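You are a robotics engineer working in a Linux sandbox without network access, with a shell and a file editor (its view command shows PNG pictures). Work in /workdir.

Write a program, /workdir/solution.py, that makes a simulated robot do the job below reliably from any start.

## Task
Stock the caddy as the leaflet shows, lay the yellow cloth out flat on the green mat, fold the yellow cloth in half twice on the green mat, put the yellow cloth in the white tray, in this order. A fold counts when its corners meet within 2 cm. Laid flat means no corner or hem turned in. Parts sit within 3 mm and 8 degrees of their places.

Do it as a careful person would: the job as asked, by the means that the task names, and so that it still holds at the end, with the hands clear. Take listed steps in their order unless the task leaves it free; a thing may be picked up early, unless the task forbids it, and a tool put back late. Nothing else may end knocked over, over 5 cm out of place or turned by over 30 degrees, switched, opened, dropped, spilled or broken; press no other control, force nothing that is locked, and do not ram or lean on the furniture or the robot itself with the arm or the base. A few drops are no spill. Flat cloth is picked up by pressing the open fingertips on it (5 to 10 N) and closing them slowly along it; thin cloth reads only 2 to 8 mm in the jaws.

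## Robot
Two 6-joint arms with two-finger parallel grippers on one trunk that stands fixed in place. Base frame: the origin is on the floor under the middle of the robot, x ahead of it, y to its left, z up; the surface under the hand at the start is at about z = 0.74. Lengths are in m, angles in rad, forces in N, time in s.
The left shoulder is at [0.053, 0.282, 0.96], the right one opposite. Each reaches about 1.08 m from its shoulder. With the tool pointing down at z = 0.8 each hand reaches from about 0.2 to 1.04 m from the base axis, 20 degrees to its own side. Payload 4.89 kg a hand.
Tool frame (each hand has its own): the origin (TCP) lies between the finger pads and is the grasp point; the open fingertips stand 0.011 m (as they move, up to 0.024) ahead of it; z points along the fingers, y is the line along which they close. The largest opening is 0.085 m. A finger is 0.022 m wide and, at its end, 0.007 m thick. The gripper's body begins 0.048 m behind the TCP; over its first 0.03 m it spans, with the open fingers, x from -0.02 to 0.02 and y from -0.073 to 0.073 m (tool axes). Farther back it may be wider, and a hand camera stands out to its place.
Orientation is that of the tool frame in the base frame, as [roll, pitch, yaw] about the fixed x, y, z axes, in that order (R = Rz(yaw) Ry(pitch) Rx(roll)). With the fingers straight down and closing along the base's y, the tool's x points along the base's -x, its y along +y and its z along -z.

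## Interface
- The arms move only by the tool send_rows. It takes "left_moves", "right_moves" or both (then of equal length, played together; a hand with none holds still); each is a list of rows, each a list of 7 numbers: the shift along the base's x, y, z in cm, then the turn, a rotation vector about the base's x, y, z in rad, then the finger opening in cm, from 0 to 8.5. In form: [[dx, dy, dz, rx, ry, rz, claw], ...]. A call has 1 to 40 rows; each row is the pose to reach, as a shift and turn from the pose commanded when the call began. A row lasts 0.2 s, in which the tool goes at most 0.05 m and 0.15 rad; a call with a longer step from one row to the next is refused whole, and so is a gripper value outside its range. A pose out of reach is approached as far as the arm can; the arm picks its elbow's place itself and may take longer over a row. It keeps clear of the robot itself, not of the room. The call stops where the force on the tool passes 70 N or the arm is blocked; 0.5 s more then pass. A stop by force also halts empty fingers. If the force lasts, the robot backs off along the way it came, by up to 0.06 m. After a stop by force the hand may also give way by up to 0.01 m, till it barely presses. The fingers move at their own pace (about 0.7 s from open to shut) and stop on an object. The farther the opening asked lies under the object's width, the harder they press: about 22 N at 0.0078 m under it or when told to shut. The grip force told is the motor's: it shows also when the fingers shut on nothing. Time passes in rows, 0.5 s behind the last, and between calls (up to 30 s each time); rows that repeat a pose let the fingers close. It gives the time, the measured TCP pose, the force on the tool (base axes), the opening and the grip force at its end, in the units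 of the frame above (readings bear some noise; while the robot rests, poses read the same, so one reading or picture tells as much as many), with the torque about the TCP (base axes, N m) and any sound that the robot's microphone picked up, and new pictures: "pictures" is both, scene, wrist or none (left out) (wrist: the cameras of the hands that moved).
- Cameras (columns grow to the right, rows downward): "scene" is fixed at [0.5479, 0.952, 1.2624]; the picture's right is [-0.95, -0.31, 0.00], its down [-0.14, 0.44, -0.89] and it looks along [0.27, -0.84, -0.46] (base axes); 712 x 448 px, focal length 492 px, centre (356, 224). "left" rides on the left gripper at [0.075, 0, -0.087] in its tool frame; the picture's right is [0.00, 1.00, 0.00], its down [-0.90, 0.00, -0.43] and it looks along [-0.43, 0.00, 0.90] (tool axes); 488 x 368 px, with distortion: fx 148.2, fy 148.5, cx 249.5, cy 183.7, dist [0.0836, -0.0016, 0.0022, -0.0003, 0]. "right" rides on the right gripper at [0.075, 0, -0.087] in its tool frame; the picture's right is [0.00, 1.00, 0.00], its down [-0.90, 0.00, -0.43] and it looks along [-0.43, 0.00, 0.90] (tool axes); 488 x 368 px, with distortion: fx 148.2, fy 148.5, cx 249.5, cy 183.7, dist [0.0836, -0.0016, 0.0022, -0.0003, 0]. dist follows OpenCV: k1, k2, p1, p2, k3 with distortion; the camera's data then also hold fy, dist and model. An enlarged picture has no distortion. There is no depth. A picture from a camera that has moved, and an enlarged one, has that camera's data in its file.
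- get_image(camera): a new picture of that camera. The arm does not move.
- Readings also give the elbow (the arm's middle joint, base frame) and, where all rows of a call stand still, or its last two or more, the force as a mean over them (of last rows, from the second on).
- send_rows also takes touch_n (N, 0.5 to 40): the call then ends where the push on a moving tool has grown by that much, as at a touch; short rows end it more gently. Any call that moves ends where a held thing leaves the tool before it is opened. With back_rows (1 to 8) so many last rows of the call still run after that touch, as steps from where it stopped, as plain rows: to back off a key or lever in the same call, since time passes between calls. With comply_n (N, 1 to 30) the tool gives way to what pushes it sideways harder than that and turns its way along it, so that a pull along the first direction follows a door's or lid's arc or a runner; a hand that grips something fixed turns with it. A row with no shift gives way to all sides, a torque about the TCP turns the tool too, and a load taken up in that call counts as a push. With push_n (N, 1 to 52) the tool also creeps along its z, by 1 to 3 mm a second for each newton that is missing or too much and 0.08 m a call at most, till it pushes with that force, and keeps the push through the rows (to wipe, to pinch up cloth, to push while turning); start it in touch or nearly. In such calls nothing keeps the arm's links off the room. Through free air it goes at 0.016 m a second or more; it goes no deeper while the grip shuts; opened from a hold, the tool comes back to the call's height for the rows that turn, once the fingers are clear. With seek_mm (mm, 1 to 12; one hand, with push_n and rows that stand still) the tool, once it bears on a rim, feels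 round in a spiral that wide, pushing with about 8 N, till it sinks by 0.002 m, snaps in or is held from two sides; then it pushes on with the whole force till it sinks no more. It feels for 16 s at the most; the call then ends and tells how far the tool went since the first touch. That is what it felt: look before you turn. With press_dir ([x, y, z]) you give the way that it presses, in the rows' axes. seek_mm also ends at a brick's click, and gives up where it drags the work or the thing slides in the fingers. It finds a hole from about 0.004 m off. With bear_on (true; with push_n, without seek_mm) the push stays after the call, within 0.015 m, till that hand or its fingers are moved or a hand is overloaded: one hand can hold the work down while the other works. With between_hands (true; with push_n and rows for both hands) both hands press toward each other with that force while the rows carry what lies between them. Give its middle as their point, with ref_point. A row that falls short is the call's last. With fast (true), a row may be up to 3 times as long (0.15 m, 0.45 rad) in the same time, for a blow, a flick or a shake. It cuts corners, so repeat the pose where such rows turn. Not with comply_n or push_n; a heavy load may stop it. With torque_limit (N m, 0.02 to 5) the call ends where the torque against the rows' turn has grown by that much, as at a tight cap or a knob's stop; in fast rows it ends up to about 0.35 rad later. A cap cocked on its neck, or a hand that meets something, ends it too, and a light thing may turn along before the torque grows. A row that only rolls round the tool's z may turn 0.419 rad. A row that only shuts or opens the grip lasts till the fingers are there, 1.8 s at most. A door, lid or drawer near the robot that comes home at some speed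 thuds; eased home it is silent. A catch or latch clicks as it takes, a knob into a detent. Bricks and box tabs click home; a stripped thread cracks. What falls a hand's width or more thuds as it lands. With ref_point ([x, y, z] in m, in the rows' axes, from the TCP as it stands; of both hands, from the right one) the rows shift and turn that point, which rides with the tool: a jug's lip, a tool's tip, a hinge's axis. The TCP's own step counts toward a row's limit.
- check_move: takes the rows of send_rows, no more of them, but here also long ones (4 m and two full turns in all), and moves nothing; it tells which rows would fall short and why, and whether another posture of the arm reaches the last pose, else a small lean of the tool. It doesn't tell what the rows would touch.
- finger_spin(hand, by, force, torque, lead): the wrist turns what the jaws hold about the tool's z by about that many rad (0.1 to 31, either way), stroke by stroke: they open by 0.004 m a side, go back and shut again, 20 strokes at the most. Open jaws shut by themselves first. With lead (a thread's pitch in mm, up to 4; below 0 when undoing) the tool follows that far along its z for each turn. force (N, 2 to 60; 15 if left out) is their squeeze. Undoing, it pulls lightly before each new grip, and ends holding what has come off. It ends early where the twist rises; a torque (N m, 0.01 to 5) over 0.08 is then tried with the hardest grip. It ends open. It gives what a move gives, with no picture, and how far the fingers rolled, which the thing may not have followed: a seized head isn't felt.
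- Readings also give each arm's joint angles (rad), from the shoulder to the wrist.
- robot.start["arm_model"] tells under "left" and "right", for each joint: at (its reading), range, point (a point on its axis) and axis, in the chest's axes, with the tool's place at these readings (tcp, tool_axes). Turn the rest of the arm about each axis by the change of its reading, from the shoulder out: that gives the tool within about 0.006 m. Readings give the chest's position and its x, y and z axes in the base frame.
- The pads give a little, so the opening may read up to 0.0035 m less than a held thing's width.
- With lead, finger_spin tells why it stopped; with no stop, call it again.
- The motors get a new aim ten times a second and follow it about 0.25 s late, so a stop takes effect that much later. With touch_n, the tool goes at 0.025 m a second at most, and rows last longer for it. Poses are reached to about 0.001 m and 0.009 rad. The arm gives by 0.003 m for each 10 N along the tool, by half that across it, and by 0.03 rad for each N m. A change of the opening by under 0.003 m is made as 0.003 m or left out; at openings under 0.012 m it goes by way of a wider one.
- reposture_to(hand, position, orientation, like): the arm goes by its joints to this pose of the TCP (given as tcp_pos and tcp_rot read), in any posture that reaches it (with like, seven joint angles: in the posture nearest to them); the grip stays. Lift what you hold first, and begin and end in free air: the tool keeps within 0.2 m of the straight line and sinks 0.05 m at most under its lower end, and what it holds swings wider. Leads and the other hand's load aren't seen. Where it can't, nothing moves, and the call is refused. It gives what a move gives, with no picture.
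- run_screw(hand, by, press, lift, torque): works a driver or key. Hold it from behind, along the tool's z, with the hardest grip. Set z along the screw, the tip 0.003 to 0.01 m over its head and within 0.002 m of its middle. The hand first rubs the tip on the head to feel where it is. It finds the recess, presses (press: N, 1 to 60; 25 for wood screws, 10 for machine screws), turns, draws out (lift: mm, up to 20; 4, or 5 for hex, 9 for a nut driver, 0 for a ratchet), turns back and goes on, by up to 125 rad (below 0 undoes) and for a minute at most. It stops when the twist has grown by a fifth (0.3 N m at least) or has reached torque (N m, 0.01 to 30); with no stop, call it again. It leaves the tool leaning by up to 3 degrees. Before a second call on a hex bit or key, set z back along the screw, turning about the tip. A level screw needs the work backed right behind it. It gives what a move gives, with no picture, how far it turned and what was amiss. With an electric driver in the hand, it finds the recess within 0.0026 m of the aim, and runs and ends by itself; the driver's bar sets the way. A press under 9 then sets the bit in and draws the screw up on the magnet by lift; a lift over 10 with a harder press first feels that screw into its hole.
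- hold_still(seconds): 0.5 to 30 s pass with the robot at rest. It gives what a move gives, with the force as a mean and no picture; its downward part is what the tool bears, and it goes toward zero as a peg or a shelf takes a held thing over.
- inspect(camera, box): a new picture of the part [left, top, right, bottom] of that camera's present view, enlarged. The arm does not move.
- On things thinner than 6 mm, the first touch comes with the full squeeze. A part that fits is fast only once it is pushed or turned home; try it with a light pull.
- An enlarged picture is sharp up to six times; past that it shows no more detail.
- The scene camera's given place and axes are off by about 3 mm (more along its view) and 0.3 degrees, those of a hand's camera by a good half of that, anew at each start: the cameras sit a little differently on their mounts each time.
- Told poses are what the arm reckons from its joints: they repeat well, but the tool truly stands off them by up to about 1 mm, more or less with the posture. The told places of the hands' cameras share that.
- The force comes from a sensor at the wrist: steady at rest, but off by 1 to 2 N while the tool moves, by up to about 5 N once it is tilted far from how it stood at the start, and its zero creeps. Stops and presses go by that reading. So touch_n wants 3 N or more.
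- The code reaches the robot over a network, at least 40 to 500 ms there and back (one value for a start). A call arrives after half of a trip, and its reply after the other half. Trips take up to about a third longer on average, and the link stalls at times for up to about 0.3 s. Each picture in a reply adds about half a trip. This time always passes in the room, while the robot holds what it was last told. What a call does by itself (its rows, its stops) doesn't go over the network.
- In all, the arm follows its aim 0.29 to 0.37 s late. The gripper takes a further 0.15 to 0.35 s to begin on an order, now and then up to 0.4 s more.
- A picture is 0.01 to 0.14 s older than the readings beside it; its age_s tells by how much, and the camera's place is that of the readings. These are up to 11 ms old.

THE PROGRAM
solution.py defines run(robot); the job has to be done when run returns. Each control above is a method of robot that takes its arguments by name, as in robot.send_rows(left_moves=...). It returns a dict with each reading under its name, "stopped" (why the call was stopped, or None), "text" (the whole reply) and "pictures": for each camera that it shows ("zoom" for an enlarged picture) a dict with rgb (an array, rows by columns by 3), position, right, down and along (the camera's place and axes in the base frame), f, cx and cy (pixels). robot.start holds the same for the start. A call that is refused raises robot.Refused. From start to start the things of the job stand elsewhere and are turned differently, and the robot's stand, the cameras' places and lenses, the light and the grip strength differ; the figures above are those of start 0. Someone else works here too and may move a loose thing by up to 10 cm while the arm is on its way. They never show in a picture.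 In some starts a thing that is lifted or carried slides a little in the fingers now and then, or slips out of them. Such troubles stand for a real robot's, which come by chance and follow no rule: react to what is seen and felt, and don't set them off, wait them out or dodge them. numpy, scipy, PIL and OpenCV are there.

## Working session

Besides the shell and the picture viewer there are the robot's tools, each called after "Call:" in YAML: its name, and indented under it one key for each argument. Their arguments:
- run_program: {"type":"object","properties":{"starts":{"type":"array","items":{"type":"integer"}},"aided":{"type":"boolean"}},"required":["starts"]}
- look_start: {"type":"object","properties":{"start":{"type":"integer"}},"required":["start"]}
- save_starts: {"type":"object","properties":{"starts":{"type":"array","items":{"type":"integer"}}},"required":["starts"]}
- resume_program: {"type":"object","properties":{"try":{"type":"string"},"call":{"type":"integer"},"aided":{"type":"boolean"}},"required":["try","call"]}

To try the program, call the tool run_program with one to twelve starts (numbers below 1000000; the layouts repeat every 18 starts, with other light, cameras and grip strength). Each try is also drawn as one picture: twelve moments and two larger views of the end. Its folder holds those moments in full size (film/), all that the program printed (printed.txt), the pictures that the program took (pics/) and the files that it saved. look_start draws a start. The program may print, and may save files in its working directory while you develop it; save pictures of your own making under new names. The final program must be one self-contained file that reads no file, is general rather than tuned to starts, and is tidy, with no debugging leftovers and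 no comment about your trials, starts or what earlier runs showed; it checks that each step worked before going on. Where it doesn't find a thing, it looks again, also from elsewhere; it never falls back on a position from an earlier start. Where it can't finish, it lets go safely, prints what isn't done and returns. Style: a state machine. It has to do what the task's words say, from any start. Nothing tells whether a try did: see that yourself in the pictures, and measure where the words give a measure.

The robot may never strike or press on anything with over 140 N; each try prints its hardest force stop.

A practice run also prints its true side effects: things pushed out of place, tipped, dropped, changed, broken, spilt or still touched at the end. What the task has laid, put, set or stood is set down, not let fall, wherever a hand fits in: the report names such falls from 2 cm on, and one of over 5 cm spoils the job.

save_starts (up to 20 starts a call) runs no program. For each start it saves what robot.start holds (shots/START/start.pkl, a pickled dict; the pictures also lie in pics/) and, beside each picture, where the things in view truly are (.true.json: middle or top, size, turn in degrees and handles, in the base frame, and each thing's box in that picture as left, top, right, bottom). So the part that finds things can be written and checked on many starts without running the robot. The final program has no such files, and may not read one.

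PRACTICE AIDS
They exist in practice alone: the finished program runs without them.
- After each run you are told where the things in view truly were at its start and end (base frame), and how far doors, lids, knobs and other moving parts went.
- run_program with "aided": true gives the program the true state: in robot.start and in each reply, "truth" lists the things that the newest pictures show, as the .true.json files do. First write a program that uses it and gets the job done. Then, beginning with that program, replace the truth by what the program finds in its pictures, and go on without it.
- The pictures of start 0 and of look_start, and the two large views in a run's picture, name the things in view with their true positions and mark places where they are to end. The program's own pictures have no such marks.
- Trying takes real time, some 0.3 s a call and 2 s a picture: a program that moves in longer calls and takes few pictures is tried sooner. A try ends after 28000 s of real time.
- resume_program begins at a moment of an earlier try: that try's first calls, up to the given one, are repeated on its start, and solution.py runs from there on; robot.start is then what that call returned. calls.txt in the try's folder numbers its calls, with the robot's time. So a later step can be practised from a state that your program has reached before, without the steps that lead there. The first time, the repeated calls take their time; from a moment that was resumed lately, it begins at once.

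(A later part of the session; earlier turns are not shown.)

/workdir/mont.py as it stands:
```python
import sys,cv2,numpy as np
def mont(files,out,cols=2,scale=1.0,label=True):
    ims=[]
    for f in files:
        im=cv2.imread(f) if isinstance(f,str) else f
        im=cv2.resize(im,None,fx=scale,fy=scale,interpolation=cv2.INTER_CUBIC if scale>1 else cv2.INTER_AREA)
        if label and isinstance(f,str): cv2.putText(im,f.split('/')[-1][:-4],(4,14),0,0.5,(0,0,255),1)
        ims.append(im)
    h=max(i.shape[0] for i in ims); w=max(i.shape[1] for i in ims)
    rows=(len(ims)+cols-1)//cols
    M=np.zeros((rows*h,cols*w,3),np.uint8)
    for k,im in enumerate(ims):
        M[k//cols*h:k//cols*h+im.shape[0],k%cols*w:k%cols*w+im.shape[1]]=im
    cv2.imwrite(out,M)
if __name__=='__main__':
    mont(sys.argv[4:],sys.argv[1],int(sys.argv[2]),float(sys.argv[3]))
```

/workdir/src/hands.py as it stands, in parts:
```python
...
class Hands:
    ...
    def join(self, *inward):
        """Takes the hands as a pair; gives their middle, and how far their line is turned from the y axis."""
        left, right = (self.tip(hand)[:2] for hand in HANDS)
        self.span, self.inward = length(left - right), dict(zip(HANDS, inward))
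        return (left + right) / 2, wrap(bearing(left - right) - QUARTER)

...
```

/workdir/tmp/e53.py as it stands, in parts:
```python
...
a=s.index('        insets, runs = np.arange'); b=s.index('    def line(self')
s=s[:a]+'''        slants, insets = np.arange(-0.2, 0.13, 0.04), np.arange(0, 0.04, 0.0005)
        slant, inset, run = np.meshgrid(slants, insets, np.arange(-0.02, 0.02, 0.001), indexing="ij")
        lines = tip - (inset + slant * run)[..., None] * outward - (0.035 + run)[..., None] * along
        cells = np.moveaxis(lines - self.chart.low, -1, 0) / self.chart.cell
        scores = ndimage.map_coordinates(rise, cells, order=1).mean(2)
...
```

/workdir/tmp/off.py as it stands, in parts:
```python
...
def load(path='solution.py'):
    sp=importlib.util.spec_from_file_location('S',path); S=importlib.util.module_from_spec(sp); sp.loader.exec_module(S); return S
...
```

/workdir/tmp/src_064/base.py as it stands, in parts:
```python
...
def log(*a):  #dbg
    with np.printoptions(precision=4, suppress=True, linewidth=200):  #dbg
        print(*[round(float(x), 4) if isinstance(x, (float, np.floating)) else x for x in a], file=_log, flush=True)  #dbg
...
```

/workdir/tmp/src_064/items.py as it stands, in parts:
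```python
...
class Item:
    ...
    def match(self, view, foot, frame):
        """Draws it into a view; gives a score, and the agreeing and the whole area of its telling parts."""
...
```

Call:
run_program:
  starts: [102,105,106,109,110,111,114,115,118,119,122,123]
  aided: true

```text
start 102: the program ran to its end; ended at 263 s after 130 calls; force stops 0; side effects: none; picture: runs/065_start102/film.png
truly, at the start (base frame, m): air blower middle [0.679, 0.272, 0.802], turned 70.0 degrees; acetone dropper middle [0.778, 0.231, 0.785], turned -68.0 degrees; alcohol dropper middle [0.637, 0.196, 0.785], turned -85.0 degrees; swab tube middle [0.749, 0.386, 0.787], turned 45.0 degrees; inspection loupe middle [0.746, 0.445, 0.763], turned -90.0 degrees; lens tissue pack middle [0.773, 0.527, 0.771], turned -158.0 degrees; finger cot tub middle [0.688, 0.181, 0.765], turned 7.0 degrees; lens brush middle [0.686, 0.385, 0.786], turned -54.0 degrees; yellow cloth middle [0.72, -0.392, 0.758], its own corners [[0.67, -0.303, 0.747], [0.749, -0.299, 0.741], [0.777, -0.355, 0.747], [0.67, -0.495, 0.741]], 28% lying open; green mat top [0.82, -0.02, 0.742], turned -90.0 degrees; white tray top [0.992, -0.363, 0.744], turned -79.0 degrees
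truly, at the end (base frame, m): air blower middle [0.652, 0.701, 0.802], turned 155.0 degrees; acetone dropper middle [0.739, 0.701, 0.785], turned -98.0 degrees; alcohol dropper middle [0.83, 0.7, 0.785], turned -71.0 degrees; swab tube middle [0.749, 0.386, 0.787], turned 45.0 degrees; inspection loupe middle [0.746, 0.445, 0.763], turned -90.0 degrees; lens tissue pack middle [0.773, 0.527, 0.771], turned -158.0 degrees; finger cot tub middle [0.651, 0.803, 0.765], turned -75.0 degrees; lens brush middle [0.686, 0.385, 0.786], turned -54.0 degrees; yellow cloth middle [0.809, -0.016, 0.744], its own corners [[0.657, -0.162, 0.743], [0.955, -0.165, 0.743], [0.953, 0.133, 0.743], [0.713, 0.127, 0.743]], 94% lying open; green mat top [0.82, -0.02, 0.742], turned -90.0 degrees; white tray top [0.992, -0.363, 0.744], turned -79.0 degrees; cleaning caddy middle [0.89, 0.34, 0.754], turned -90.0 degrees
truly, parts that move: brown mailer right inner wall turns from 90 (shut) to 0 (open) degrees: -0 at the start, -0 to -0 on the way, -0 at the end; brown mailer right wall top turns from 90 (shut) to 0 (open) degrees: -0 at the start, -0 to -0 on the way, -0 at the end; brown mailer right outer wall turns from 90 (shut) to 0 (open) degrees: -0 at the start, -0 to -0 on the way, -0 at the end; brown mailer right back ear turns from 90 (shut) to 0 (open) degrees: 0 at the start, 0 to 0 on the way, 0 at the end
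check_flat: the cloth doesn't lie as it should
False

start 105: the program ran to its end; ended at 316 s after 192 calls; force stops 0; side effects: none; picture: runs/065_start105/film.png
truly, at the start (base frame, m): air blower middle [0.759, 0.368, 0.802], turned 1.0 degrees; acetone dropper middle [0.714, 0.24, 0.785], turned -163.0 degrees; alcohol dropper middle [0.642, 0.5, 0.785], turned -103.0 degrees; swab tube middle [0.651, 0.339, 0.787], turned 159.0 degrees; inspection loupe middle [0.78, 0.459, 0.763], turned -40.0 degrees; lens tissue pack middle [0.708, 0.457, 0.771], turned -65.0 degrees; finger cot tub middle [0.777, 0.255, 0.765], turned -57.0 degrees; lens brush middle [0.633, 0.414, 0.786], turned -116.0 degrees; yellow cloth middle [0.731, -0.31, 0.759], its own corners [[0.7, -0.223, 0.749], [0.776, -0.261, 0.741], [0.789, -0.271, 0.763], [0.63, -0.357, 0.741]], 27% lying open; green mat top [0.82, -0.02, 0.742], turned -90.0 degrees; white tray top [0.974, -0.36, 0.744], turned -95.0 degrees; cleaning caddy middle [0.89, 0.34, 0.754], turned -90.0 degrees
truly, at the end (base frame, m): air blower middle [0.759, 0.368, 0.802], turned 1.0 degrees; acetone dropper middle [0.648, 0.7, 0.785], turned -165.0 degrees; alcohol dropper middle [0.642, 0.5, 0.785], turned -103.0 degrees; swab tube middle [0.651, 0.339, 0.787], turned 159.0 degrees; inspection loupe middle [0.78, 0.459, 0.763], turned -40.0 degrees; lens tissue pack middle [0.708, 0.457, 0.771], turned -65.0 degrees; finger cot tub middle [0.74, 0.702, 0.765], turned 17.0 degrees; lens brush middle [0.633, 0.414, 0.786], turned -116.0 degrees; yellow cloth middle [0.718, 0.001, 0.743], its own corners [[0.871, 0.068, 0.743], [0.866, 0.068, 0.745], [0.568, 0.069, 0.744], [0.575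, 0.063, 0.74]], 52% lying open; green mat top [0.82, -0.02, 0.742], turned -90.0 degrees; white tray top [0.974, -0.36, 0.744], turned -95.0 degrees; cleaning caddy middle [0.89, 0.34, 0.754], turned -90.0 degrees
truly, parts that move: brown mailer right inner wall turns from 90 (shut) to 0 (open) degrees: -0 at the start, -0 to -0 on the way, -0 at the end; brown mailer right wall top turns from 90 (shut) to 0 (open) degrees: -0 at the start, -0 to -0 on the way, -0 at the end; brown mailer right outer wall turns from 90 (shut) to 0 (open) degrees: -0 at the start, -0 to -0 on the way, -0 at the end; brown mailer right back ear turns from 90 (shut) to 0 (open) degrees: 0 at the start, 0 to 0 on the way, 0 at the end
fold_twice: the corners of the first fold don't meet
False

start 106: the program ran to its end; ended at 398 s after 211 calls; force stops 0; side effects: none; picture: runs/065_start106/film.png
truly, at the start (base frame, m): air blower middle [0.794, 0.257, 0.802], turned -64.0 degrees; acetone dropper middle [0.699, 0.428, 0.785], turned -167.0 degrees; alcohol dropper middle [0.662, 0.134, 0.785], turned -87.0 degrees; swab tube middle [0.783, 0.162, 0.787], turned 123.0 degrees; inspection loupe middle [0.707, 0.202, 0.763], turned -107.0 degrees; lens tissue pack middle [0.778, 0.399, 0.771], turned -89.0 degrees; finger cot tub middle [0.715, 0.139, 0.765], turned -90.0 degrees; lens brush middle [0.727, 0.345, 0.786], turned -80.0 degrees; yellow cloth middle [0.775, -0.428, 0.759], its own corners [[0.732, -0.338, 0.746], [0.802, -0.37, 0.741], [0.82, -0.393, 0.755], [0.683, -0.495, 0.744]], 27% lying open; green mat top [0.87, -0.07, 0.742], turned -90.0 degrees; white tray top [0.998, -0.416, 0.744], turned -94.0 degrees; white tray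 middle [0.998, -0.416, 0.752], turned -94.0 degrees
truly, at the end (base frame, m): air blower middle [0.794, 0.257, 0.802], turned -64.0 degrees; acetone dropper middle [0.699, 0.428, 0.785], turned -167.0 degrees; alcohol dropper middle [0.79, 0.651, 0.785], turned -100.0 degrees; swab tube middle [0.698, 0.651, 0.787], turned 96.0 degrees; inspection loupe middle [0.699, 0.75, 0.763], turned -151.0 degrees; lens tissue pack middle [0.778, 0.399, 0.771], turned -89.0 degrees; finger cot tub middle [0.88, 0.651, 0.765], turned -4.0 degrees; lens brush middle [0.727, 0.345, 0.786], turned -80.0 degrees; yellow cloth middle [0.896, -0.13, 0.749], its own corners [[0.742, -0.075, 0.743], [0.732, -0.146, 0.743], [1.006, -0.12, 0.743], [0.972, -0.108, 0.743]], 40% lying open; green mat top [0.87, -0.07, 0.742], turned -90.0 degrees; white tray top [0.998, -0.416, 0.744], turned -94.0 degrees
truly, parts that move: brown mailer right inner wall turns from 90 (shut) to 0 (open) degrees: -0 at the start, -0 to -0 on the way, -0 at the end; brown mailer right wall top turns from 90 (shut) to 0 (open) degrees: -0 at the start, -0 to -0 on the way, -0 at the end; brown mailer right front ear turns from 90 (shut) to 0 (open) degrees: -0 at the start, -0 to -0 on the way, -0 at the end; brown mailer right outer wall turns from 90 (shut) to 0 (open) degrees: -0 at the start, -0 to -0 on the way, -0 at the end; brown mailer right back ear turns from 90 (shut) to 0 (open) degrees: 0 at the start, 0 to 0 on the way, 0 at the end
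fold_twice: the corners are curled up in the jaws
False

start 109: the program ran to its end; ended at 451 s after 258 calls; force stops 0; side effects: none; picture: runs/065_start109/film.png
truly, at the start (base frame, m): air blower middle [0.829, 0.534, 0.802], turned 78.0 degrees; acetone dropper middle [0.76, 0.582, 0.785], turned 126.0 degrees; alcohol dropper middle [0.748, 0.435, 0.785], turned -114.0 degrees; swab tube middle [0.816, 0.217, 0.787], turned 15.0 degrees; inspection loupe middle [0.782, 0.289, 0.763], turned -80.0 degrees; lens tissue pack middle [0.706, 0.213, 0.771], turned -151.0 degrees; finger cot tub middle [0.784, 0.362, 0.765], turned 28.0 degrees; lens brush middle [0.805, 0.416, 0.786], turned -81.0 degrees; yellow cloth middle [0.774, -0.375, 0.757], its own corners [[0.737, -0.29, 0.75], [0.803, -0.334, 0.741], [0.824, -0.336, 0.752], [0.682, -0.425, 0.741]], 24% lying open; green mat top [0.87, -0.02, 0.742], turned -90.0 degrees; white tray top [1.061, -0.327, 0.744], turned -83.0 degrees; cleaning caddy middle [0.94, 0.34, 0.754], turned -90.0 degrees
truly, at the end (base frame, m): air blower middle [0.829, 0.534, 0.802], turned 78.0 degrees; acetone dropper middle [0.76, 0.582, 0.785], turned 126.0 degrees; alcohol dropper middle [0.748, 0.435, 0.785], turned -114.0 degrees; swab tube middle [0.698, 0.699, 0.787], turned 59.0 degrees; inspection loupe middle [0.879, 0.7, 0.763], turned -169.0 degrees; lens tissue pack middle [0.789, 0.701, 0.771], turned 180.0 degrees; finger cot tub middle [0.784, 0.362, 0.765], turned 28.0 degrees; lens brush middle [0.805, 0.416, 0.786], turned -81.0 degrees; yellow cloth middle [0.764, -0.003, 0.742], its own corners [[0.915, 0.067, 0.743], [0.908, 0.068, 0.747], [0.626, 0.065, 0.718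], [0.628, 0.064, 0.718]], 49% lying open; green mat top [0.87, -0.02, 0.742], turned -90.0 degrees; white tray top [1.061, -0.327, 0.744], turned -83.0 degrees
truly, parts that move: brown mailer right inner wall turns from 90 (shut) to 0 (open) degrees: -0 at the start, -0 to -0 on the way, -0 at the end; brown mailer right wall top turns from 90 (shut) to 0 (open) degrees: -0 at the start, -0 to -0 on the way, -0 at the end; brown mailer right outer wall turns from 90 (shut) to 0 (open) degrees: -0 at the start, -0 to -0 on the way, -0 at the end; brown mailer right back ear turns from 90 (shut) to 0 (open) degrees: 0 at the start, 0 to 0 on the way, 0 at the end
fold_twice: the fold's end doesn't overhang as it should
False

start 110: the program ran to its end; ended at 619 s after 301 calls; force stops 0; side effects: none; picture: runs/065_start110/film.png
truly, at the start (base frame, m): air blower middle [0.675, 0.298, 0.802], turned 11.0 degrees; acetone dropper middle [0.912, 0.545, 0.785], turned -122.0 degrees; alcohol dropper middle [0.726, 0.484, 0.785], turned 168.0 degrees; swab tube middle [0.782, 0.422, 0.787], turned -135.0 degrees; inspection loupe middle [0.601, 0.021, 0.763], turned 76.0 degrees; lens tissue pack middle [0.716, 0.566, 0.771], turned 134.0 degrees; finger cot tub middle [0.784, 0.277, 0.765], turned -65.0 degrees; lens brush middle [0.658, 0.426, 0.786], turned -96.0 degrees; yellow cloth middle [0.73, -0.333, 0.757], its own corners [[0.696, -0.244, 0.741], [0.782, -0.28, 0.742], [0.783, -0.289, 0.746], [0.622, -0.39, 0.741]], 26% lying open; green mat top [0.82, -0.02, 0.742], turned -90.0 degrees; white tray top [1.053, -0.322, 0.744], turned -55.0 degrees; cleaning caddy middle [0.89, 0.34, 0.754], turned -90.0 degrees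; white tray middle [1.053, -0.322, 0.752], turned -55.0 degrees
truly, at the end (base frame, m): air blower middle [0.675, 0.298, 0.802], turned 11.0 degrees; acetone dropper middle [0.912, 0.545, 0.785], turned -122.0 degrees; alcohol dropper middle [0.726, 0.484, 0.785], turned 168.0 degrees; swab tube middle [0.782, 0.422, 0.787], turned -135.0 degrees; inspection loupe middle [0.74, 0.699, 0.763], turned 5.0 degrees; lens tissue pack middle [0.716, 0.566, 0.771], turned 134.0 degrees; finger cot tub middle [0.649, 0.701, 0.765], turned -37.0 degrees; lens brush middle [0.658, 0.426, 0.786], turned -96.0 degrees; yellow cloth middle [1.008, -0.351, 0.749], its own corners [[0.913, -0.318, 0.745], [0.915, -0.32, 0.746], [0.913, -0.317, 0.748], [0.917, -0.326, 0.751]], 25% lying open; green mat top [0.82, -0.02, 0.742], turned -90.0 degrees; white tray top [1.022, -0.348, 0.744], turned -57.0 degrees; cleaning caddy middle [0.89, 0.34, 0.754], turned -90.0 degrees
truly, parts that move: brown mailer right inner wall turns from 90 (shut) to 0 (open) degrees: -0 at the start, -0 to -0 on the way, -0 at the end; brown mailer right wall top turns from 90 (shut) to 0 (open) degrees: -0 at the start, -0 to -0 on the way, -0 at the end; brown mailer right outer wall turns from 90 (shut) to 0 (open) degrees: -0 at the start, -0 to -0 on the way, -0 at the end; brown mailer right back ear turns from 90 (shut) to 0 (open) degrees: 0 at the start, 0 to 0 on the way, 0 at the end
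True

start 111: the program ran to its end; ended at 419 s after 223 calls; force stops 0; side effects: none; picture: runs/065_start111/film.png
truly, at the start (base frame, m): air blower middle [0.745, 0.204, 0.802], turned 85.0 degrees; acetone dropper middle [0.623, 0.156, 0.785], turned 19.0 degrees; alcohol dropper middle [0.877, 0.483, 0.785], turned -155.0 degrees; swab tube middle [0.637, 0.403, 0.787], turned 43.0 degrees; inspection loupe middle [0.798, 0.128, 0.764], turned 34.0 degrees; lens tissue pack middle [0.653, 0.484, 0.771], turned -76.0 degrees; finger cot tub middle [0.77, 0.273, 0.765], turned 15.0 degrees; lens brush middle [0.636, 0.274, 0.786], turned -95.0 degrees; yellow cloth middle [0.739, -0.445, 0.758], its own corners [[0.695, -0.36, 0.744], [0.763, -0.383, 0.742], [0.787, -0.411, 0.759], [0.634, -0.516, 0.741]], 30% lying open; green mat top [0.82, -0.07, 0.742], turned -90.0 degrees; white tray top [1.005, -0.379, 0.744], turned -88.0 degrees
truly, at the end (base frame, m): air blower middle [0.649, 0.652, 0.802], turned -4.0 degrees; acetone dropper middle [0.74, 0.651, 0.785], turned 104.0 degrees; alcohol dropper middle [0.877, 0.483, 0.785], turned -155.0 degrees; swab tube middle [0.637, 0.403, 0.787], turned 43.0 degrees; inspection loupe middle [0.837, 0.651, 0.763], turned 117.0 degrees; lens tissue pack middle [0.653, 0.484, 0.771], turned -76.0 degrees; finger cot tub middle [0.77, 0.273, 0.765], turned 15.0 degrees; lens brush middle [0.636, 0.274, 0.786], turned -95.0 degrees; yellow cloth middle [0.995, -0.376, 0.751], its own corners [[0.946, -0.291, 0.745], [0.946, -0.293, 0.747], [0.945, -0.289, 0.75], [0.941, -0.301, 0.753]], 25% lying open; green mat top [0.82, -0.07, 0.742], turned -90.0 degrees; white tray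 top [1.005, -0.379, 0.744], turned -88.0 degrees; cleaning caddy middle [0.89, 0.29, 0.754], turned -90.0 degrees
truly, parts that move: brown mailer right inner wall turns from 90 (shut) to 0 (open) degrees: -0 at the start, -0 to -0 on the way, -0 at the end; brown mailer right wall top turns from 90 (shut) to 0 (open) degrees: -0 at the start, -0 to -0 on the way, -0 at the end; brown mailer right outer wall turns from 90 (shut) to 0 (open) degrees: -0 at the start, -0 to -0 on the way, -0 at the end; brown mailer right back ear turns from 90 (shut) to 0 (open) degrees: 0 at the start, 0 to 0 on the way, 0 at the end
True

start 114: the program ran to its end; ended at 430 s after 240 calls; force stops 0; side effects: none; picture: runs/065_start114/film.png
truly, at the start (base frame, m): air blower middle [0.932, 0.526, 0.802], turned -87.0 degrees; acetone dropper middle [0.836, 0.424, 0.785], turned 69.0 degrees; alcohol dropper middle [0.761, 0.556, 0.785], turned -146.0 degrees; swab tube middle [0.687, 0.313, 0.787], turned -136.0 degrees; inspection loupe middle [0.747, 0.28, 0.763], turned 89.0 degrees; lens tissue pack middle [0.83, 0.284, 0.771], turned -103.0 degrees; finger cot tub middle [0.745, 0.198, 0.765], turned -87.0 degrees; lens brush middle [0.691, 0.266, 0.786], turned -101.0 degrees; yellow cloth middle [0.766, -0.376, 0.757], its own corners [[0.73, -0.285, 0.746], [0.806, -0.333, 0.743], [0.811, -0.349, 0.77], [0.663, -0.429, 0.741]], 30% lying open; green mat top [0.87, -0.02, 0.742], turned -90.0 degrees; white tray top [1.028, -0.371, 0.744], turned -73.0 degrees; cleaning caddy middle [0.94, 0.34, 0.754], turned -90.0 degrees
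truly, at the end (base frame, m): air blower middle [0.932, 0.526, 0.802], turned -87.0 degrees; acetone dropper middle [0.836, 0.424, 0.785], turned 69.0 degrees; alcohol dropper middle [0.761, 0.556, 0.785], turned -146.0 degrees; swab tube middle [0.687, 0.313, 0.787], turned -136.0 degrees; inspection loupe middle [0.701, 0.801, 0.763], turned 117.0 degrees; lens tissue pack middle [0.791, 0.7, 0.771], turned -119.0 degrees; finger cot tub middle [0.88, 0.7, 0.765], turned -173.0 degrees; lens brush middle [0.699, 0.7, 0.786], turned -155.0 degrees; yellow cloth middle [1.021, -0.378, 0.749], its own corners [[0.945, -0.315, 0.745], [0.945, -0.317, 0.747], [0.945, -0.306, 0.747], [0.944, -0.317, 0.751]], 26% lying open; green mat top [0.87, -0.02, 0.742], turned -90.0 degrees; white tray top [1.028, -0.371, 0.744], turned -73.0 degrees
truly, parts that move: brown mailer right inner wall turns from 90 (shut) to 0 (open) degrees: -0 at the start, -0 to -0 on the way, -0 at the end; brown mailer right wall top turns from 90 (shut) to 0 (open) degrees: -0 at the start, -0 to -0 on the way, -0 at the end; brown mailer right outer wall turns from 90 (shut) to 0 (open) degrees: -0 at the start, -0 to -0 on the way, -0 at the end; brown mailer right back ear turns from 90 (shut) to 0 (open) degrees: 0 at the start, 0 to 0 on the way, 0 at the end
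True

start 115: the program ran to its end; ended at 419 s after 251 calls; force stops 0; side effects: none; picture: runs/065_start115/film.png
truly, at the start (base frame, m): air blower middle [0.815, 0.31, 0.802], turned -40.0 degrees; acetone dropper middle [0.798, 0.562, 0.785], turned 101.0 degrees; alcohol dropper middle [0.81, 0.221, 0.785], turned -75.0 degrees; swab tube middle [0.708, 0.237, 0.787], turned 93.0 degrees; inspection loupe middle [0.735, 0.331, 0.763], turned 83.0 degrees; lens tissue pack middle [0.808, 0.402, 0.771], turned 130.0 degrees; finger cot tub middle [0.704, 0.493, 0.765], turned 166.0 degrees; lens brush middle [0.803, 0.462, 0.786], turned -96.0 degrees; yellow cloth middle [0.773, -0.378, 0.759], its own corners [[0.745, -0.283, 0.741], [0.819, -0.326, 0.743], [0.809, -0.346, 0.771], [0.672, -0.433, 0.741]], 25% lying open; green mat top [0.87, -0.02, 0.742], turned -90.0 degrees; white tray top [1.007, -0.346, 0.744], turned -83.0 degrees
truly, at the end (base frame, m): air blower middle [0.815, 0.31, 0.802], turned -40.0 degrees; acetone dropper middle [0.798, 0.562, 0.785], turned 101.0 degrees; alcohol dropper middle [0.79, 0.701, 0.785], turned -161.0 degrees; swab tube middle [0.699, 0.701, 0.787], turned 64.0 degrees; inspection loupe middle [0.735, 0.331, 0.763], turned 83.0 degrees; lens tissue pack middle [0.808, 0.402, 0.771], turned 130.0 degrees; finger cot tub middle [0.704, 0.493, 0.765], turned 166.0 degrees; lens brush middle [0.803, 0.462, 0.786], turned -96.0 degrees; yellow cloth middle [1.002, -0.343, 0.749], its own corners [[0.941, -0.268, 0.745], [0.94, -0.269, 0.747], [0.939, -0.266, 0.748], [0.936, -0.277, 0.751]], 25% lying open; green mat top [0.87, -0.02, 0.742], turned -90.0 degrees; white tray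 top [1.007, -0.346, 0.744], turned -83.0 degrees
truly, parts that move: brown mailer right inner wall turns from 90 (shut) to 0 (open) degrees: -0 at the start, -0 to -0 on the way, -0 at the end; brown mailer right wall top turns from 90 (shut) to 0 (open) degrees: -0 at the start, -0 to -0 on the way, -0 at the end; brown mailer right outer wall turns from 90 (shut) to 0 (open) degrees: -0 at the start, -0 to -0 on the way, -0 at the end; brown mailer right back ear turns from 90 (shut) to 0 (open) degrees: 0 at the start, 0 to 0 on the way, 0 at the end
True

start 118: the program ran to its end; ended at 232 s after 114 calls; force stops 0; side effects: none; picture: runs/065_start118/film.png
truly, at the start (base frame, m): air blower middle [0.734, 0.259, 0.802], turned 102.0 degrees; acetone dropper middle [0.725, 0.153, 0.785], turned 93.0 degrees; alcohol dropper middle [0.834, 0.199, 0.785], turned -170.0 degrees; swab tube middle [0.687, 0.407, 0.787], turned 177.0 degrees; inspection loupe middle [0.82, 0.273, 0.763], turned -50.0 degrees; lens tissue pack middle [0.787, 0.384, 0.771], turned 70.0 degrees; finger cot tub middle [0.778, 0.156, 0.765], turned -6.0 degrees; lens brush middle [0.678, 0.325, 0.786], turned -95.0 degrees; yellow cloth middle [0.754, -0.436, 0.761], its own corners [[0.717, -0.351, 0.748], [0.794, -0.381, 0.741], [0.807, -0.393, 0.754], [0.671, -0.487, 0.741]], 24% lying open; green mat top [0.87, -0.07, 0.742], turned -90.0 degrees; white tray top [0.981, -0.402, 0.744], turned -92.0 degrees
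truly, at the end (base frame, m): air blower middle [0.734, 0.259, 0.802], turned 102.0 degrees; acetone dropper middle [0.699, 0.65, 0.785], turned 80.0 degrees; alcohol dropper middle [0.79, 0.65, 0.785], turned 117.0 degrees; swab tube middle [0.687, 0.407, 0.787], turned 177.0 degrees; inspection loupe middle [0.82, 0.273, 0.763], turned -50.0 degrees; lens tissue pack middle [0.787, 0.384, 0.771], turned 70.0 degrees; finger cot tub middle [0.879, 0.65, 0.765], turned 76.0 degrees; lens brush middle [0.678, 0.325, 0.786], turned -95.0 degrees; yellow cloth middle [0.845, 0.022, 0.748], its own corners [[0.761, 0.016, 0.747], [0.658, 0.079, 0.741], [0.855, -0.083, 0.747], [1.014, 0.066, 0.762]], 43% lying open; green mat top [0.87, -0.07, 0.742], turned -90.0 degrees; white tray top [0.981, -0.402, 0.744], turned -92.0 degrees
truly, parts that move: brown mailer right inner wall turns from 90 (shut) to 0 (open) degrees: -0 at the start, -0 to -0 on the way, -0 at the end; brown mailer right wall top turns from 90 (shut) to 0 (open) degrees: -0 at the start, -0 to -0 on the way, -0 at the end; brown mailer right front ear turns from 90 (shut) to 0 (open) degrees: -0 at the start, -0 to -0 on the way, -0 at the end; brown mailer right outer wall turns from 90 (shut) to 0 (open) degrees: -0 at the start, -0 to -0 on the way, -0 at the end; brown mailer right back ear turns from 90 (shut) to 0 (open) degrees: 0 at the start, 0 to 0 on the way, 0 at the end
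first_corner: the cloth hangs bunched
second_corner: the second corner doesn't trail open
False

start 119: the program ran to its end; ended at 270 s after 116 calls; force stops 0; side effects: none; picture: runs/065_start119/film.png
truly, at the start (base frame, m): air blower middle [0.764, 0.437, 0.802], turned 108.0 degrees; acetone dropper middle [0.629, 0.471, 0.785], turned 69.0 degrees; alcohol dropper middle [0.787, 0.182, 0.785], turned 60.0 degrees; swab tube middle [0.779, 0.236, 0.787], turned -88.0 degrees; inspection loupe middle [0.695, 0.23, 0.763], turned -20.0 degrees; lens tissue pack middle [0.693, 0.56, 0.771], turned 158.0 degrees; finger cot tub middle [0.676, 0.358, 0.765], turned 23.0 degrees; lens brush middle [0.747, 0.302, 0.786], turned -121.0 degrees; yellow cloth middle [0.703, -0.34, 0.759], its own corners [[0.666, -0.254, 0.741], [0.743, -0.28, 0.744], [0.758, -0.297, 0.752], [0.592, -0.385, 0.741]], 25% lying open; green mat top [0.82, -0.02, 0.742], turned -90.0 degrees; white tray top [0.976, -0.361, 0.744], turned -105.0 degrees; cleaning caddy middle [0.89, 0.34, 0.754], turned -90.0 degrees; white tray middle [0.976, -0.361, 0.752], turned -105.0 degrees
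truly, at the end (base frame, m): air blower middle [0.764, 0.437, 0.802], turned 108.0 degrees; acetone dropper middle [0.629, 0.471, 0.785], turned 69.0 degrees; alcohol dropper middle [0.74, 0.701, 0.785], turned 102.0 degrees; swab tube middle [0.649, 0.7, 0.787], turned -45.0 degrees; inspection loupe middle [0.83, 0.7, 0.763], turned -79.0 degrees; lens tissue pack middle [0.693, 0.56, 0.771], turned 158.0 degrees; finger cot tub middle [0.676, 0.358, 0.765], turned 23.0 degrees; lens brush middle [0.747, 0.302, 0.786], turned -121.0 degrees; yellow cloth middle [0.851, -0.082, 0.747], its own corners [[0.781, -0.096, 0.744], [0.926, -0.097, 0.765], [0.757, -0.041, 0.744], [0.684, -0.008, 0.743]], 49% lying open; green mat top [0.82, -0.02, 0.742], turned -90.0 degrees; white tray top [0.976, -0.361, 0.744], turned -105.0 degrees; cleaning caddy middle [0.89, 0.34, 0.754], turned -90.0 degrees
truly, parts that move: brown mailer right inner wall turns from 90 (shut) to 0 (open) degrees: -0 at the start, -0 to -0 on the way, -0 at the end; brown mailer right wall top turns from 90 (shut) to 0 (open) degrees: -0 at the start, -0 to -0 on the way, -0 at the end; brown mailer right outer wall turns from 90 (shut) to 0 (open) degrees: -0 at the start, -0 to -0 on the way, -0 at the end; brown mailer right back ear turns from 90 (shut) to 0 (open) degrees: 0 at the start, 0 to 0 on the way, 0 at the end
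first_corner: missed the overhanging cloth
first_corner: missed the overhanging cloth
False

start 122: the program ran to its end; ended at 283 s after 155 calls; force stops 0; side effects: none; picture: runs/065_start122/film.png
truly, at the start (base frame, m): air blower middle [0.647, 0.483, 0.802], turned -121.0 degrees; acetone dropper middle [0.803, 0.476, 0.785], turned 111.0 degrees; alcohol dropper middle [0.703, 0.154, 0.785], turned 174.0 degrees; swab tube middle [0.786, 0.225, 0.787], turned -109.0 degrees; inspection loupe middle [0.64, 0.284, 0.763], turned -9.0 degrees; lens tissue pack middle [0.684, 0.221, 0.771], turned 13.0 degrees; finger cot tub middle [0.731, 0.372, 0.765], turned -57.0 degrees; lens brush middle [0.642, 0.35, 0.786], turned -96.0 degrees; yellow cloth middle [0.713, -0.432, 0.759], its own corners [[0.677, -0.341, 0.752], [0.752, -0.339, 0.741], [0.762, -0.392, 0.765], [0.614, -0.478, 0.741]], 28% lying open; green mat top [0.82, -0.07, 0.742], turned -90.0 degrees; white tray top [0.988, -0.386, 0.744], turned -69.0 degrees; cleaning caddy middle [0.89, 0.29, 0.754], turned -90.0 degrees
truly, at the end (base frame, m): air blower middle [0.647, 0.483, 0.802], turned -121.0 degrees; acetone dropper middle [0.803, 0.476, 0.785], turned 111.0 degrees; alcohol dropper middle [0.741, 0.651, 0.785], turned -116.0 degrees; swab tube middle [0.65, 0.65, 0.787], turned -122.0 degrees; inspection loupe middle [0.64, 0.284, 0.763], turned -9.0 degrees; lens tissue pack middle [0.831, 0.65, 0.771], turned 70.0 degrees; finger cot tub middle [0.731, 0.372, 0.765], turned -57.0 degrees; lens brush middle [0.642, 0.35, 0.786], turned -96.0 degrees; yellow cloth middle [0.789, -0.113, 0.749], its own corners [[0.975, -0.188, 0.781],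 [0.78, -0.005, 0.743], [0.619, -0.015, 0.741], [0.758, -0.066, 0.743]], 41% lying open; green mat top [0.82, -0.07, 0.742], turned -90.0 degrees; white tray top [0.988, -0.386, 0.744], turned -69.0 degrees; cleaning caddy middle [0.89, 0.29, 0.754], turned -90.0 degrees
truly, parts that move: brown mailer right inner wall turns from 90 (shut) to 0 (open) degrees: -0 at the start, -0 to -0 on the way, -0 at the end; brown mailer right wall top turns from 90 (shut) to 0 (open) degrees: -0 at the start, -0 to -0 on the way, -0 at the end; brown mailer right outer wall turns from 90 (shut) to 0 (open) degrees: -0 at the start, -0 to -0 on the way, -0 at the end; brown mailer right back ear turns from 90 (shut) to 0 (open) degrees: 0 at the start, 0 to 0 on the way, 0 at the end
third_corner: the third corner doesn't trail open
False

start 123: the program ran to its end; ended at 312 s after 177 calls; force stops 0; side effects: none; picture: runs/065_start123/film.png
truly, at the start (base frame, m): air blower middle [0.759, 0.368, 0.802], turned 1.0 degrees; acetone dropper middle [0.714, 0.24, 0.785], turned -163.0 degrees; alcohol dropper middle [0.642, 0.5, 0.785], turned -103.0 degrees; swab tube middle [0.651, 0.339, 0.787], turned 159.0 degrees; inspection loupe middle [0.78, 0.459, 0.763], turned -40.0 degrees; lens tissue pack middle [0.708, 0.457, 0.771], turned -65.0 degrees; finger cot tub middle [0.777, 0.255, 0.765], turned -57.0 degrees; lens brush middle [0.633, 0.414, 0.786], turned -116.0 degrees; yellow cloth middle [0.731, -0.31, 0.759], its own corners [[0.7, -0.223, 0.749], [0.776, -0.261, 0.741], [0.789, -0.271, 0.763], [0.63, -0.357, 0.741]], 27% lying open; green mat top [0.82, -0.02, 0.742], turned -90.0 degrees; white tray top [0.974, -0.36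, 0.744], turned -95.0 degrees; cleaning caddy middle [0.89, 0.34, 0.754], turned -90.0 degrees
truly, at the end (base frame, m): air blower middle [0.759, 0.368, 0.802], turned 1.0 degrees; acetone dropper middle [0.65, 0.699, 0.785], turned -163.0 degrees; alcohol dropper middle [0.642, 0.5, 0.785], turned -103.0 degrees; swab tube middle [0.651, 0.339, 0.787], turned 159.0 degrees; inspection loupe middle [0.78, 0.459, 0.763], turned -40.0 degrees; lens tissue pack middle [0.708, 0.457, 0.771], turned -65.0 degrees; finger cot tub middle [0.648, 0.3, 0.756], turned -174.0 degrees; lens brush middle [0.633, 0.414, 0.786], turned -116.0 degrees; yellow cloth middle [0.722, 0.002, 0.743], its own corners [[0.863, 0.088, 0.743], [0.876, 0.06, 0.743], [0.58, 0.067, 0.736], [0.568, 0.066, 0.73]], 53% lying open; green mat top [0.82, -0.02, 0.742], turned -90.0 degrees; white tray top [0.974, -0.36, 0.744], turned -95.0 degrees; cleaning caddy middle [0.89, 0.34, 0.754], turned -90.0 degrees
truly, parts that move: brown mailer right inner wall turns from 90 (shut) to 0 (open) degrees: -0 at the start, -0 to -0 on the way, -0 at the end; brown mailer right wall top turns from 90 (shut) to 0 (open) degrees: -0 at the start, -0 to -0 on the way, -0 at the end; brown mailer right outer wall turns from 90 (shut) to 0 (open) degrees: -0 at the start, -0 to -0 on the way, -0 at the end; brown mailer right back ear turns from 90 (shut) to 0 (open) degrees: 0 at the start, 0 to 0 on the way, 0 at the end
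fold_twice: the cloth doesn't lie as it should
False
```

```bash
cd /workdir; for s in 102 105 106 109 110 111 114 115 118 119 122 123; do echo "== $s"; python3 - $s <<'E'
import sys,re
L=open(f'runs/065_start{sys.argv[1]}/log.txt').read().split('\n')
seq=[]
for l in L:
    if l.startswith('overhang'):
        m=re.match(r'overhang (\S+) \S+ C\(.*\] a(\d+) b(\S+) f\S+ r(\S+)\)',l); seq.append('%.0f/a%s/b%s/r%s'%(float(m[1])*1e3,m[2],m[3],m[4]))
    elif l.startswith('CORNER'): print('  ',st,len(seq),' '.join(seq[-6:])); seq=[]
    elif l.startswith('STATE'): st=l.split()[1][:6]
    elif l.startswith(('FAIL','EVEN')): print('  ',l[:70] if l[0]=='F' else 'EVEN '+l[-7:])
E
done
```

```text
== 102
   first_ 7 70/a131/b0.4/r1.78 62/a120/b0.8/r1.91 58/a108/b0.0/r1.82 55/a97/b0.4/r1.69 51/a88/b0.7/r1.68 46/a79/b1.8/r1.67
   second 1 45/a77/b1.9/r1.65
   third_ 1 43/a98/b0.2/r1.67
   FAIL check_flat the cloth doesn't lie as it should
== 105
   first_ 7 70/a105/b0.7/r1.88 65/a100/b0.4/r1.79 57/a95/b0.5/r1.72 52/a90/b0.8/r1.70 48/a86/b0.9/r1.71 43/a84/b1.5/r1.72
   second 8 70/a95/b0.8/r1.77 66/a85/b1.3/r1.74 62/a83/b1.4/r1.71 56/a82/b1.9/r1.75 50/a80/b2.1/r1.76 46/a79/b2.3/r1.74
   third_ 10 44/a93/b4.2/r2.39 44/a91/b3.4/r2.14 42/a88/b4.0/r2.22 40/a86/b3.7/r2.11 39/a83/b4.1/r2.08 37/a84/b3.2/r1.97
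   FAIL fold_twice the corners of the first fold don't meet
== 106
   first_ 6 81/a138/b0.5/r2.48 76/a78/b7.2/r2.37 78/a75/b3.4/r1.81 63/a85/b1.6/r1.80 51/a83/b1.4/r1.71 45/a78/b1.7/r1.69
   second 7 67/a91/b1.6/r1.87 60/a96/b1.6/r1.96 56/a88/b2.0/r1.92 51/a86/b1.4/r1.72 47/a83/b1.7/r1.73 42/a81/b2.6/r1.83
   third_ 11 45/a126/b0.9/r2.32 44/a124/b1.1/r2.33 40/a123/b1.5/r2.40 38/a117/b2.4/r2.46 35/a116/b2.4/r2.50 32/a89/b5.7/r2.47
   FAIL fold_twice the corners are curled up in the jaws
== 109
   first_ 4 93/a115/b0.6/r1.85 81/a88/b0.7/r1.56 59/a87/b0.7/r1.56 44/a93/b0.4/r1.63
   first_ 8 57/a109/b1.5/r2.18 51/a116/b1.6/r2.38 48/a102/b1.8/r2.16 45/a100/b1.7/r2.07 43/a95/b1.8/r2.00 41/a92/b1.6/r1.85
   first_ 8 60/a111/b0.9/r2.14 48/a116/b1.0/r2.21 48/a115/b1.2/r2.25 43/a113/b1.4/r2.25 38/a115/b1.0/r2.18 32/a111/b1.7/r2.23
   second 10 63/a105/b0.8/r2.04 61/a97/b1.2/r2.00 56/a92/b1.2/r1.83 53/a85/b1.5/r1.77 48/a80/b2.2/r1.77 43/a76/b2.7/r1.75
   third_ 9 52/a94/b2.0/r1.98 51/a90/b2.0/r1.95 49/a88/b2.4/r1.97 49/a85/b2.3/r1.85 46/a83/b2.9/r1.98 45/a81/b3.0/r1.89
   FAIL fold_twice the fold's end doesn't overhang as it should
== 110
   first_ 5 96/a46/b6.3/r1.40 88/a40/b6.6/r1.28 72/a36/b11.1/r1.51 57/a51/b5.8/r1.54 36/a67/b3.7/r1.70
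   first_ 7 83/a85/b4.1/r2.23 62/a99/b3.5/r2.41 50/a88/b3.4/r2.17 39/a87/b4.0/r2.18 35/a82/b4.4/r2.19 32/a75/b3.9/r1.99
   first_ 7 90/a56/b1.3/r1.16 76/a59/b4.2/r1.36 52/a103/b3.8/r2.36 40/a106/b3.2/r2.40 33/a104/b3.0/r2.36 24/a109/b2.6/r2.36
   second 10 63/a101/b2.0/r2.17 60/a97/b0.7/r1.82 57/a90/b1.3/r1.81 53/a84/b1.6/r1.76 46/a79/b3.2/r1.88 42/a78/b1.9/r1.66
   third_ 9 54/a91/b2.3/r1.99 53/a89/b2.8/r2.06 52/a88/b2.5/r1.96 51/a86/b2.4/r1.90 48/a84/b2.8/r1.92 46/a81/b2.9/r1.87
   EVEN ) 0.015
   EVEN  0.0117
== 111
   first_ 7 76/a117/b0.6/r1.99 69/a107/b0.4/r1.81 62/a99/b0.3/r1.74 56/a91/b0.7/r1.74 51/a85/b0.7/r1.59 45/a80/b1.6/r1.72
   second 6 57/a94/b0.9/r1.86 56/a91/b0.2/r1.68 54/a89/b0.3/r1.68 50/a84/b0.8/r1.71 47/a84/b0.7/r1.67 43/a85/b0.7/r1.70
   third_ 6 49/a93/b0.3/r1.65 48/a87/b0.8/r1.64 48/a81/b1.4/r1.68 47/a81/b1.4/r1.69 46/a80/b1.4/r1.66 45/a77/b2.1/r1.68
   EVEN  0.0167
   EVEN  0.0138
== 114
   first_ 6 92/a107/b0.9/r1.92 73/a101/b0.8/r1.59 56/a99/b0.0/r1.48 54/a102/b0.6/r1.79 47/a92/b0.5/r1.58 46/a88/b0.6/r1.57
   second 10 64/a113/b0.4/r2.06 62/a103/b0.6/r1.94 56/a93/b1.2/r1.89 52/a88/b1.5/r1.82 48/a80/b2.4/r1.83 43/a78/b2.4/r1.77
   third_ 10 44/a95/b4.4/r2.41 44/a91/b4.1/r2.30 45/a86/b3.3/r2.05 43/a84/b3.9/r2.11 42/a78/b4.2/r2.03 40/a76/b3.8/r1.86
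   EVEN  0.0103
== 115
   first_ 6 89/a120/b0.1/r1.92 77/a94/b0.4/r1.41 62/a93/b0.2/r1.51 53/a89/b0.2/r1.46 47/a92/b0.3/r1.48 44/a89/b0.4/r1.59
   second 10 68/a114/b1.1/r2.20 64/a106/b0.9/r2.06 62/a96/b0.7/r1.82 54/a90/b1.9/r1.93 49/a88/b1.5/r1.83 45/a85/b1.9/r1.80
   third_ 13 40/a94/b4.9/r2.47 40/a88/b4.3/r2.21 39/a82/b4.6/r2.08 36/a79/b4.5/r2.10 34/a76/b4.4/r2.04 31/a75/b3.7/r1.96
   EVEN  0.0163
   EVEN  0.0124
== 118
   first_ 2 52/a78/b2.1/r1.70 45/a68/b3.4/r1.62
   FAIL first_corner the cloth hangs bunched
   first_ 10 50/a125/b1.4/r2.47 48/a115/b2.3/r2.47 45/a108/b2.8/r2.42 43/a105/b2.4/r2.30 39/a103/b2.9/r2.25 43/a94/b2.6/r1.87
   second 1 -51/a89/b1.5/r1.84
   FAIL second_corner the second corner doesn't trail open
== 119
   first_ 7 80/a102/b0.4/r1.62 64/a97/b0.6/r1.65 61/a92/b0.2/r1.56 52/a87/b0.2/r1.58 47/a87/b0.7/r1.56 42/a86/b0.7/r1.61
   FAIL first_corner missed the overhanging cloth
   first_ 8 71/a112/b1.0/r1.85 54/a115/b1.1/r1.73 52/a108/b0.6/r1.90 51/a100/b0.5/r1.85 48/a95/b0.8/r1.81 46/a89/b1.1/r1.75
   FAIL first_corner missed the overhanging cloth
== 122
   first_ 7 73/a122/b0.4/r1.79 66/a110/b0.5/r1.66 59/a103/b0.3/r1.55 54/a98/b0.6/r1.51 49/a95/b0.6/r1.48 46/a89/b0.2/r1.56
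   second 8 66/a101/b0.7/r1.89 64/a92/b0.7/r1.77 61/a82/b1.2/r1.66 55/a77/b2.0/r1.66 49/a78/b2.1/r1.72 45/a77/b2.2/r1.70
   third_ 9 44/a90/b5.4/r2.51 43/a83/b5.5/r2.32 43/a80/b5.2/r2.21 40/a77/b5.9/r2.26 38/a77/b6.2/r2.32 37/a74/b4.8/r1.99
   FAIL third_corner the third corner doesn't trail open
== 123
   first_ 7 73/a105/b0.4/r1.70 65/a100/b0.6/r1.66 56/a94/b0.6/r1.62 53/a88/b0.3/r1.57 47/a86/b0.7/r1.60 42/a85/b1.3/r1.66
   second 9 67/a85/b1.9/r1.82 58/a86/b1.6/r1.80 54/a88/b1.2/r1.78 52/a82/b2.1/r1.78 47/a76/b2.0/r1.65 44/a75/b2.6/r1.73
   third_ 4 46/a106/b2.3/r2.23 46/a93/b2.7/r2.09 44/a88/b2.9/r2.00 43/a82/b3.0/r1.91
   FAIL fold_twice the cloth doesn't lie as it should
```

```bash
cd /workdir && python3 - <<'E'
import sys,glob,pickle,cv2,numpy as np
from mont import mont
ims=[]
for s in (102,105,106,109,110,111,114,115,118,119,122,123):
    fs=sorted(glob.glob(f'runs/065_start{s}/z*.pkl'),key=lambda f:int(f.split('/')[-1][1:].split('_')[0])); tg=[f.split('/')[-1].split('_',1)[1][:-4] for f in fs]
    for t in ('third_corner' if s not in (118,119) else 'first_corner','check_flat' if s not in (118,) else 'second_corner','fold_twice'):
        L=[f for f,g in zip(fs,tg) if g==t]
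        if not L: ims.append(np.zeros((236,310,3),np.uint8)); continue
        f=L[-1]; im=cv2.resize(pickle.load(open(f,'rb'))['pic']['rgb'][:,:,::-1],(310,236),interpolation=cv2.INTER_AREA).copy()
        cv2.putText(im,f"{s} {f.split('/')[-1][1:-4]}",(3,14),0,0.45,(0,0,255),1); ims.append(im)
mont(ims,'tmp/m.png',6,1.0)
E
```

```text
(no output)
```

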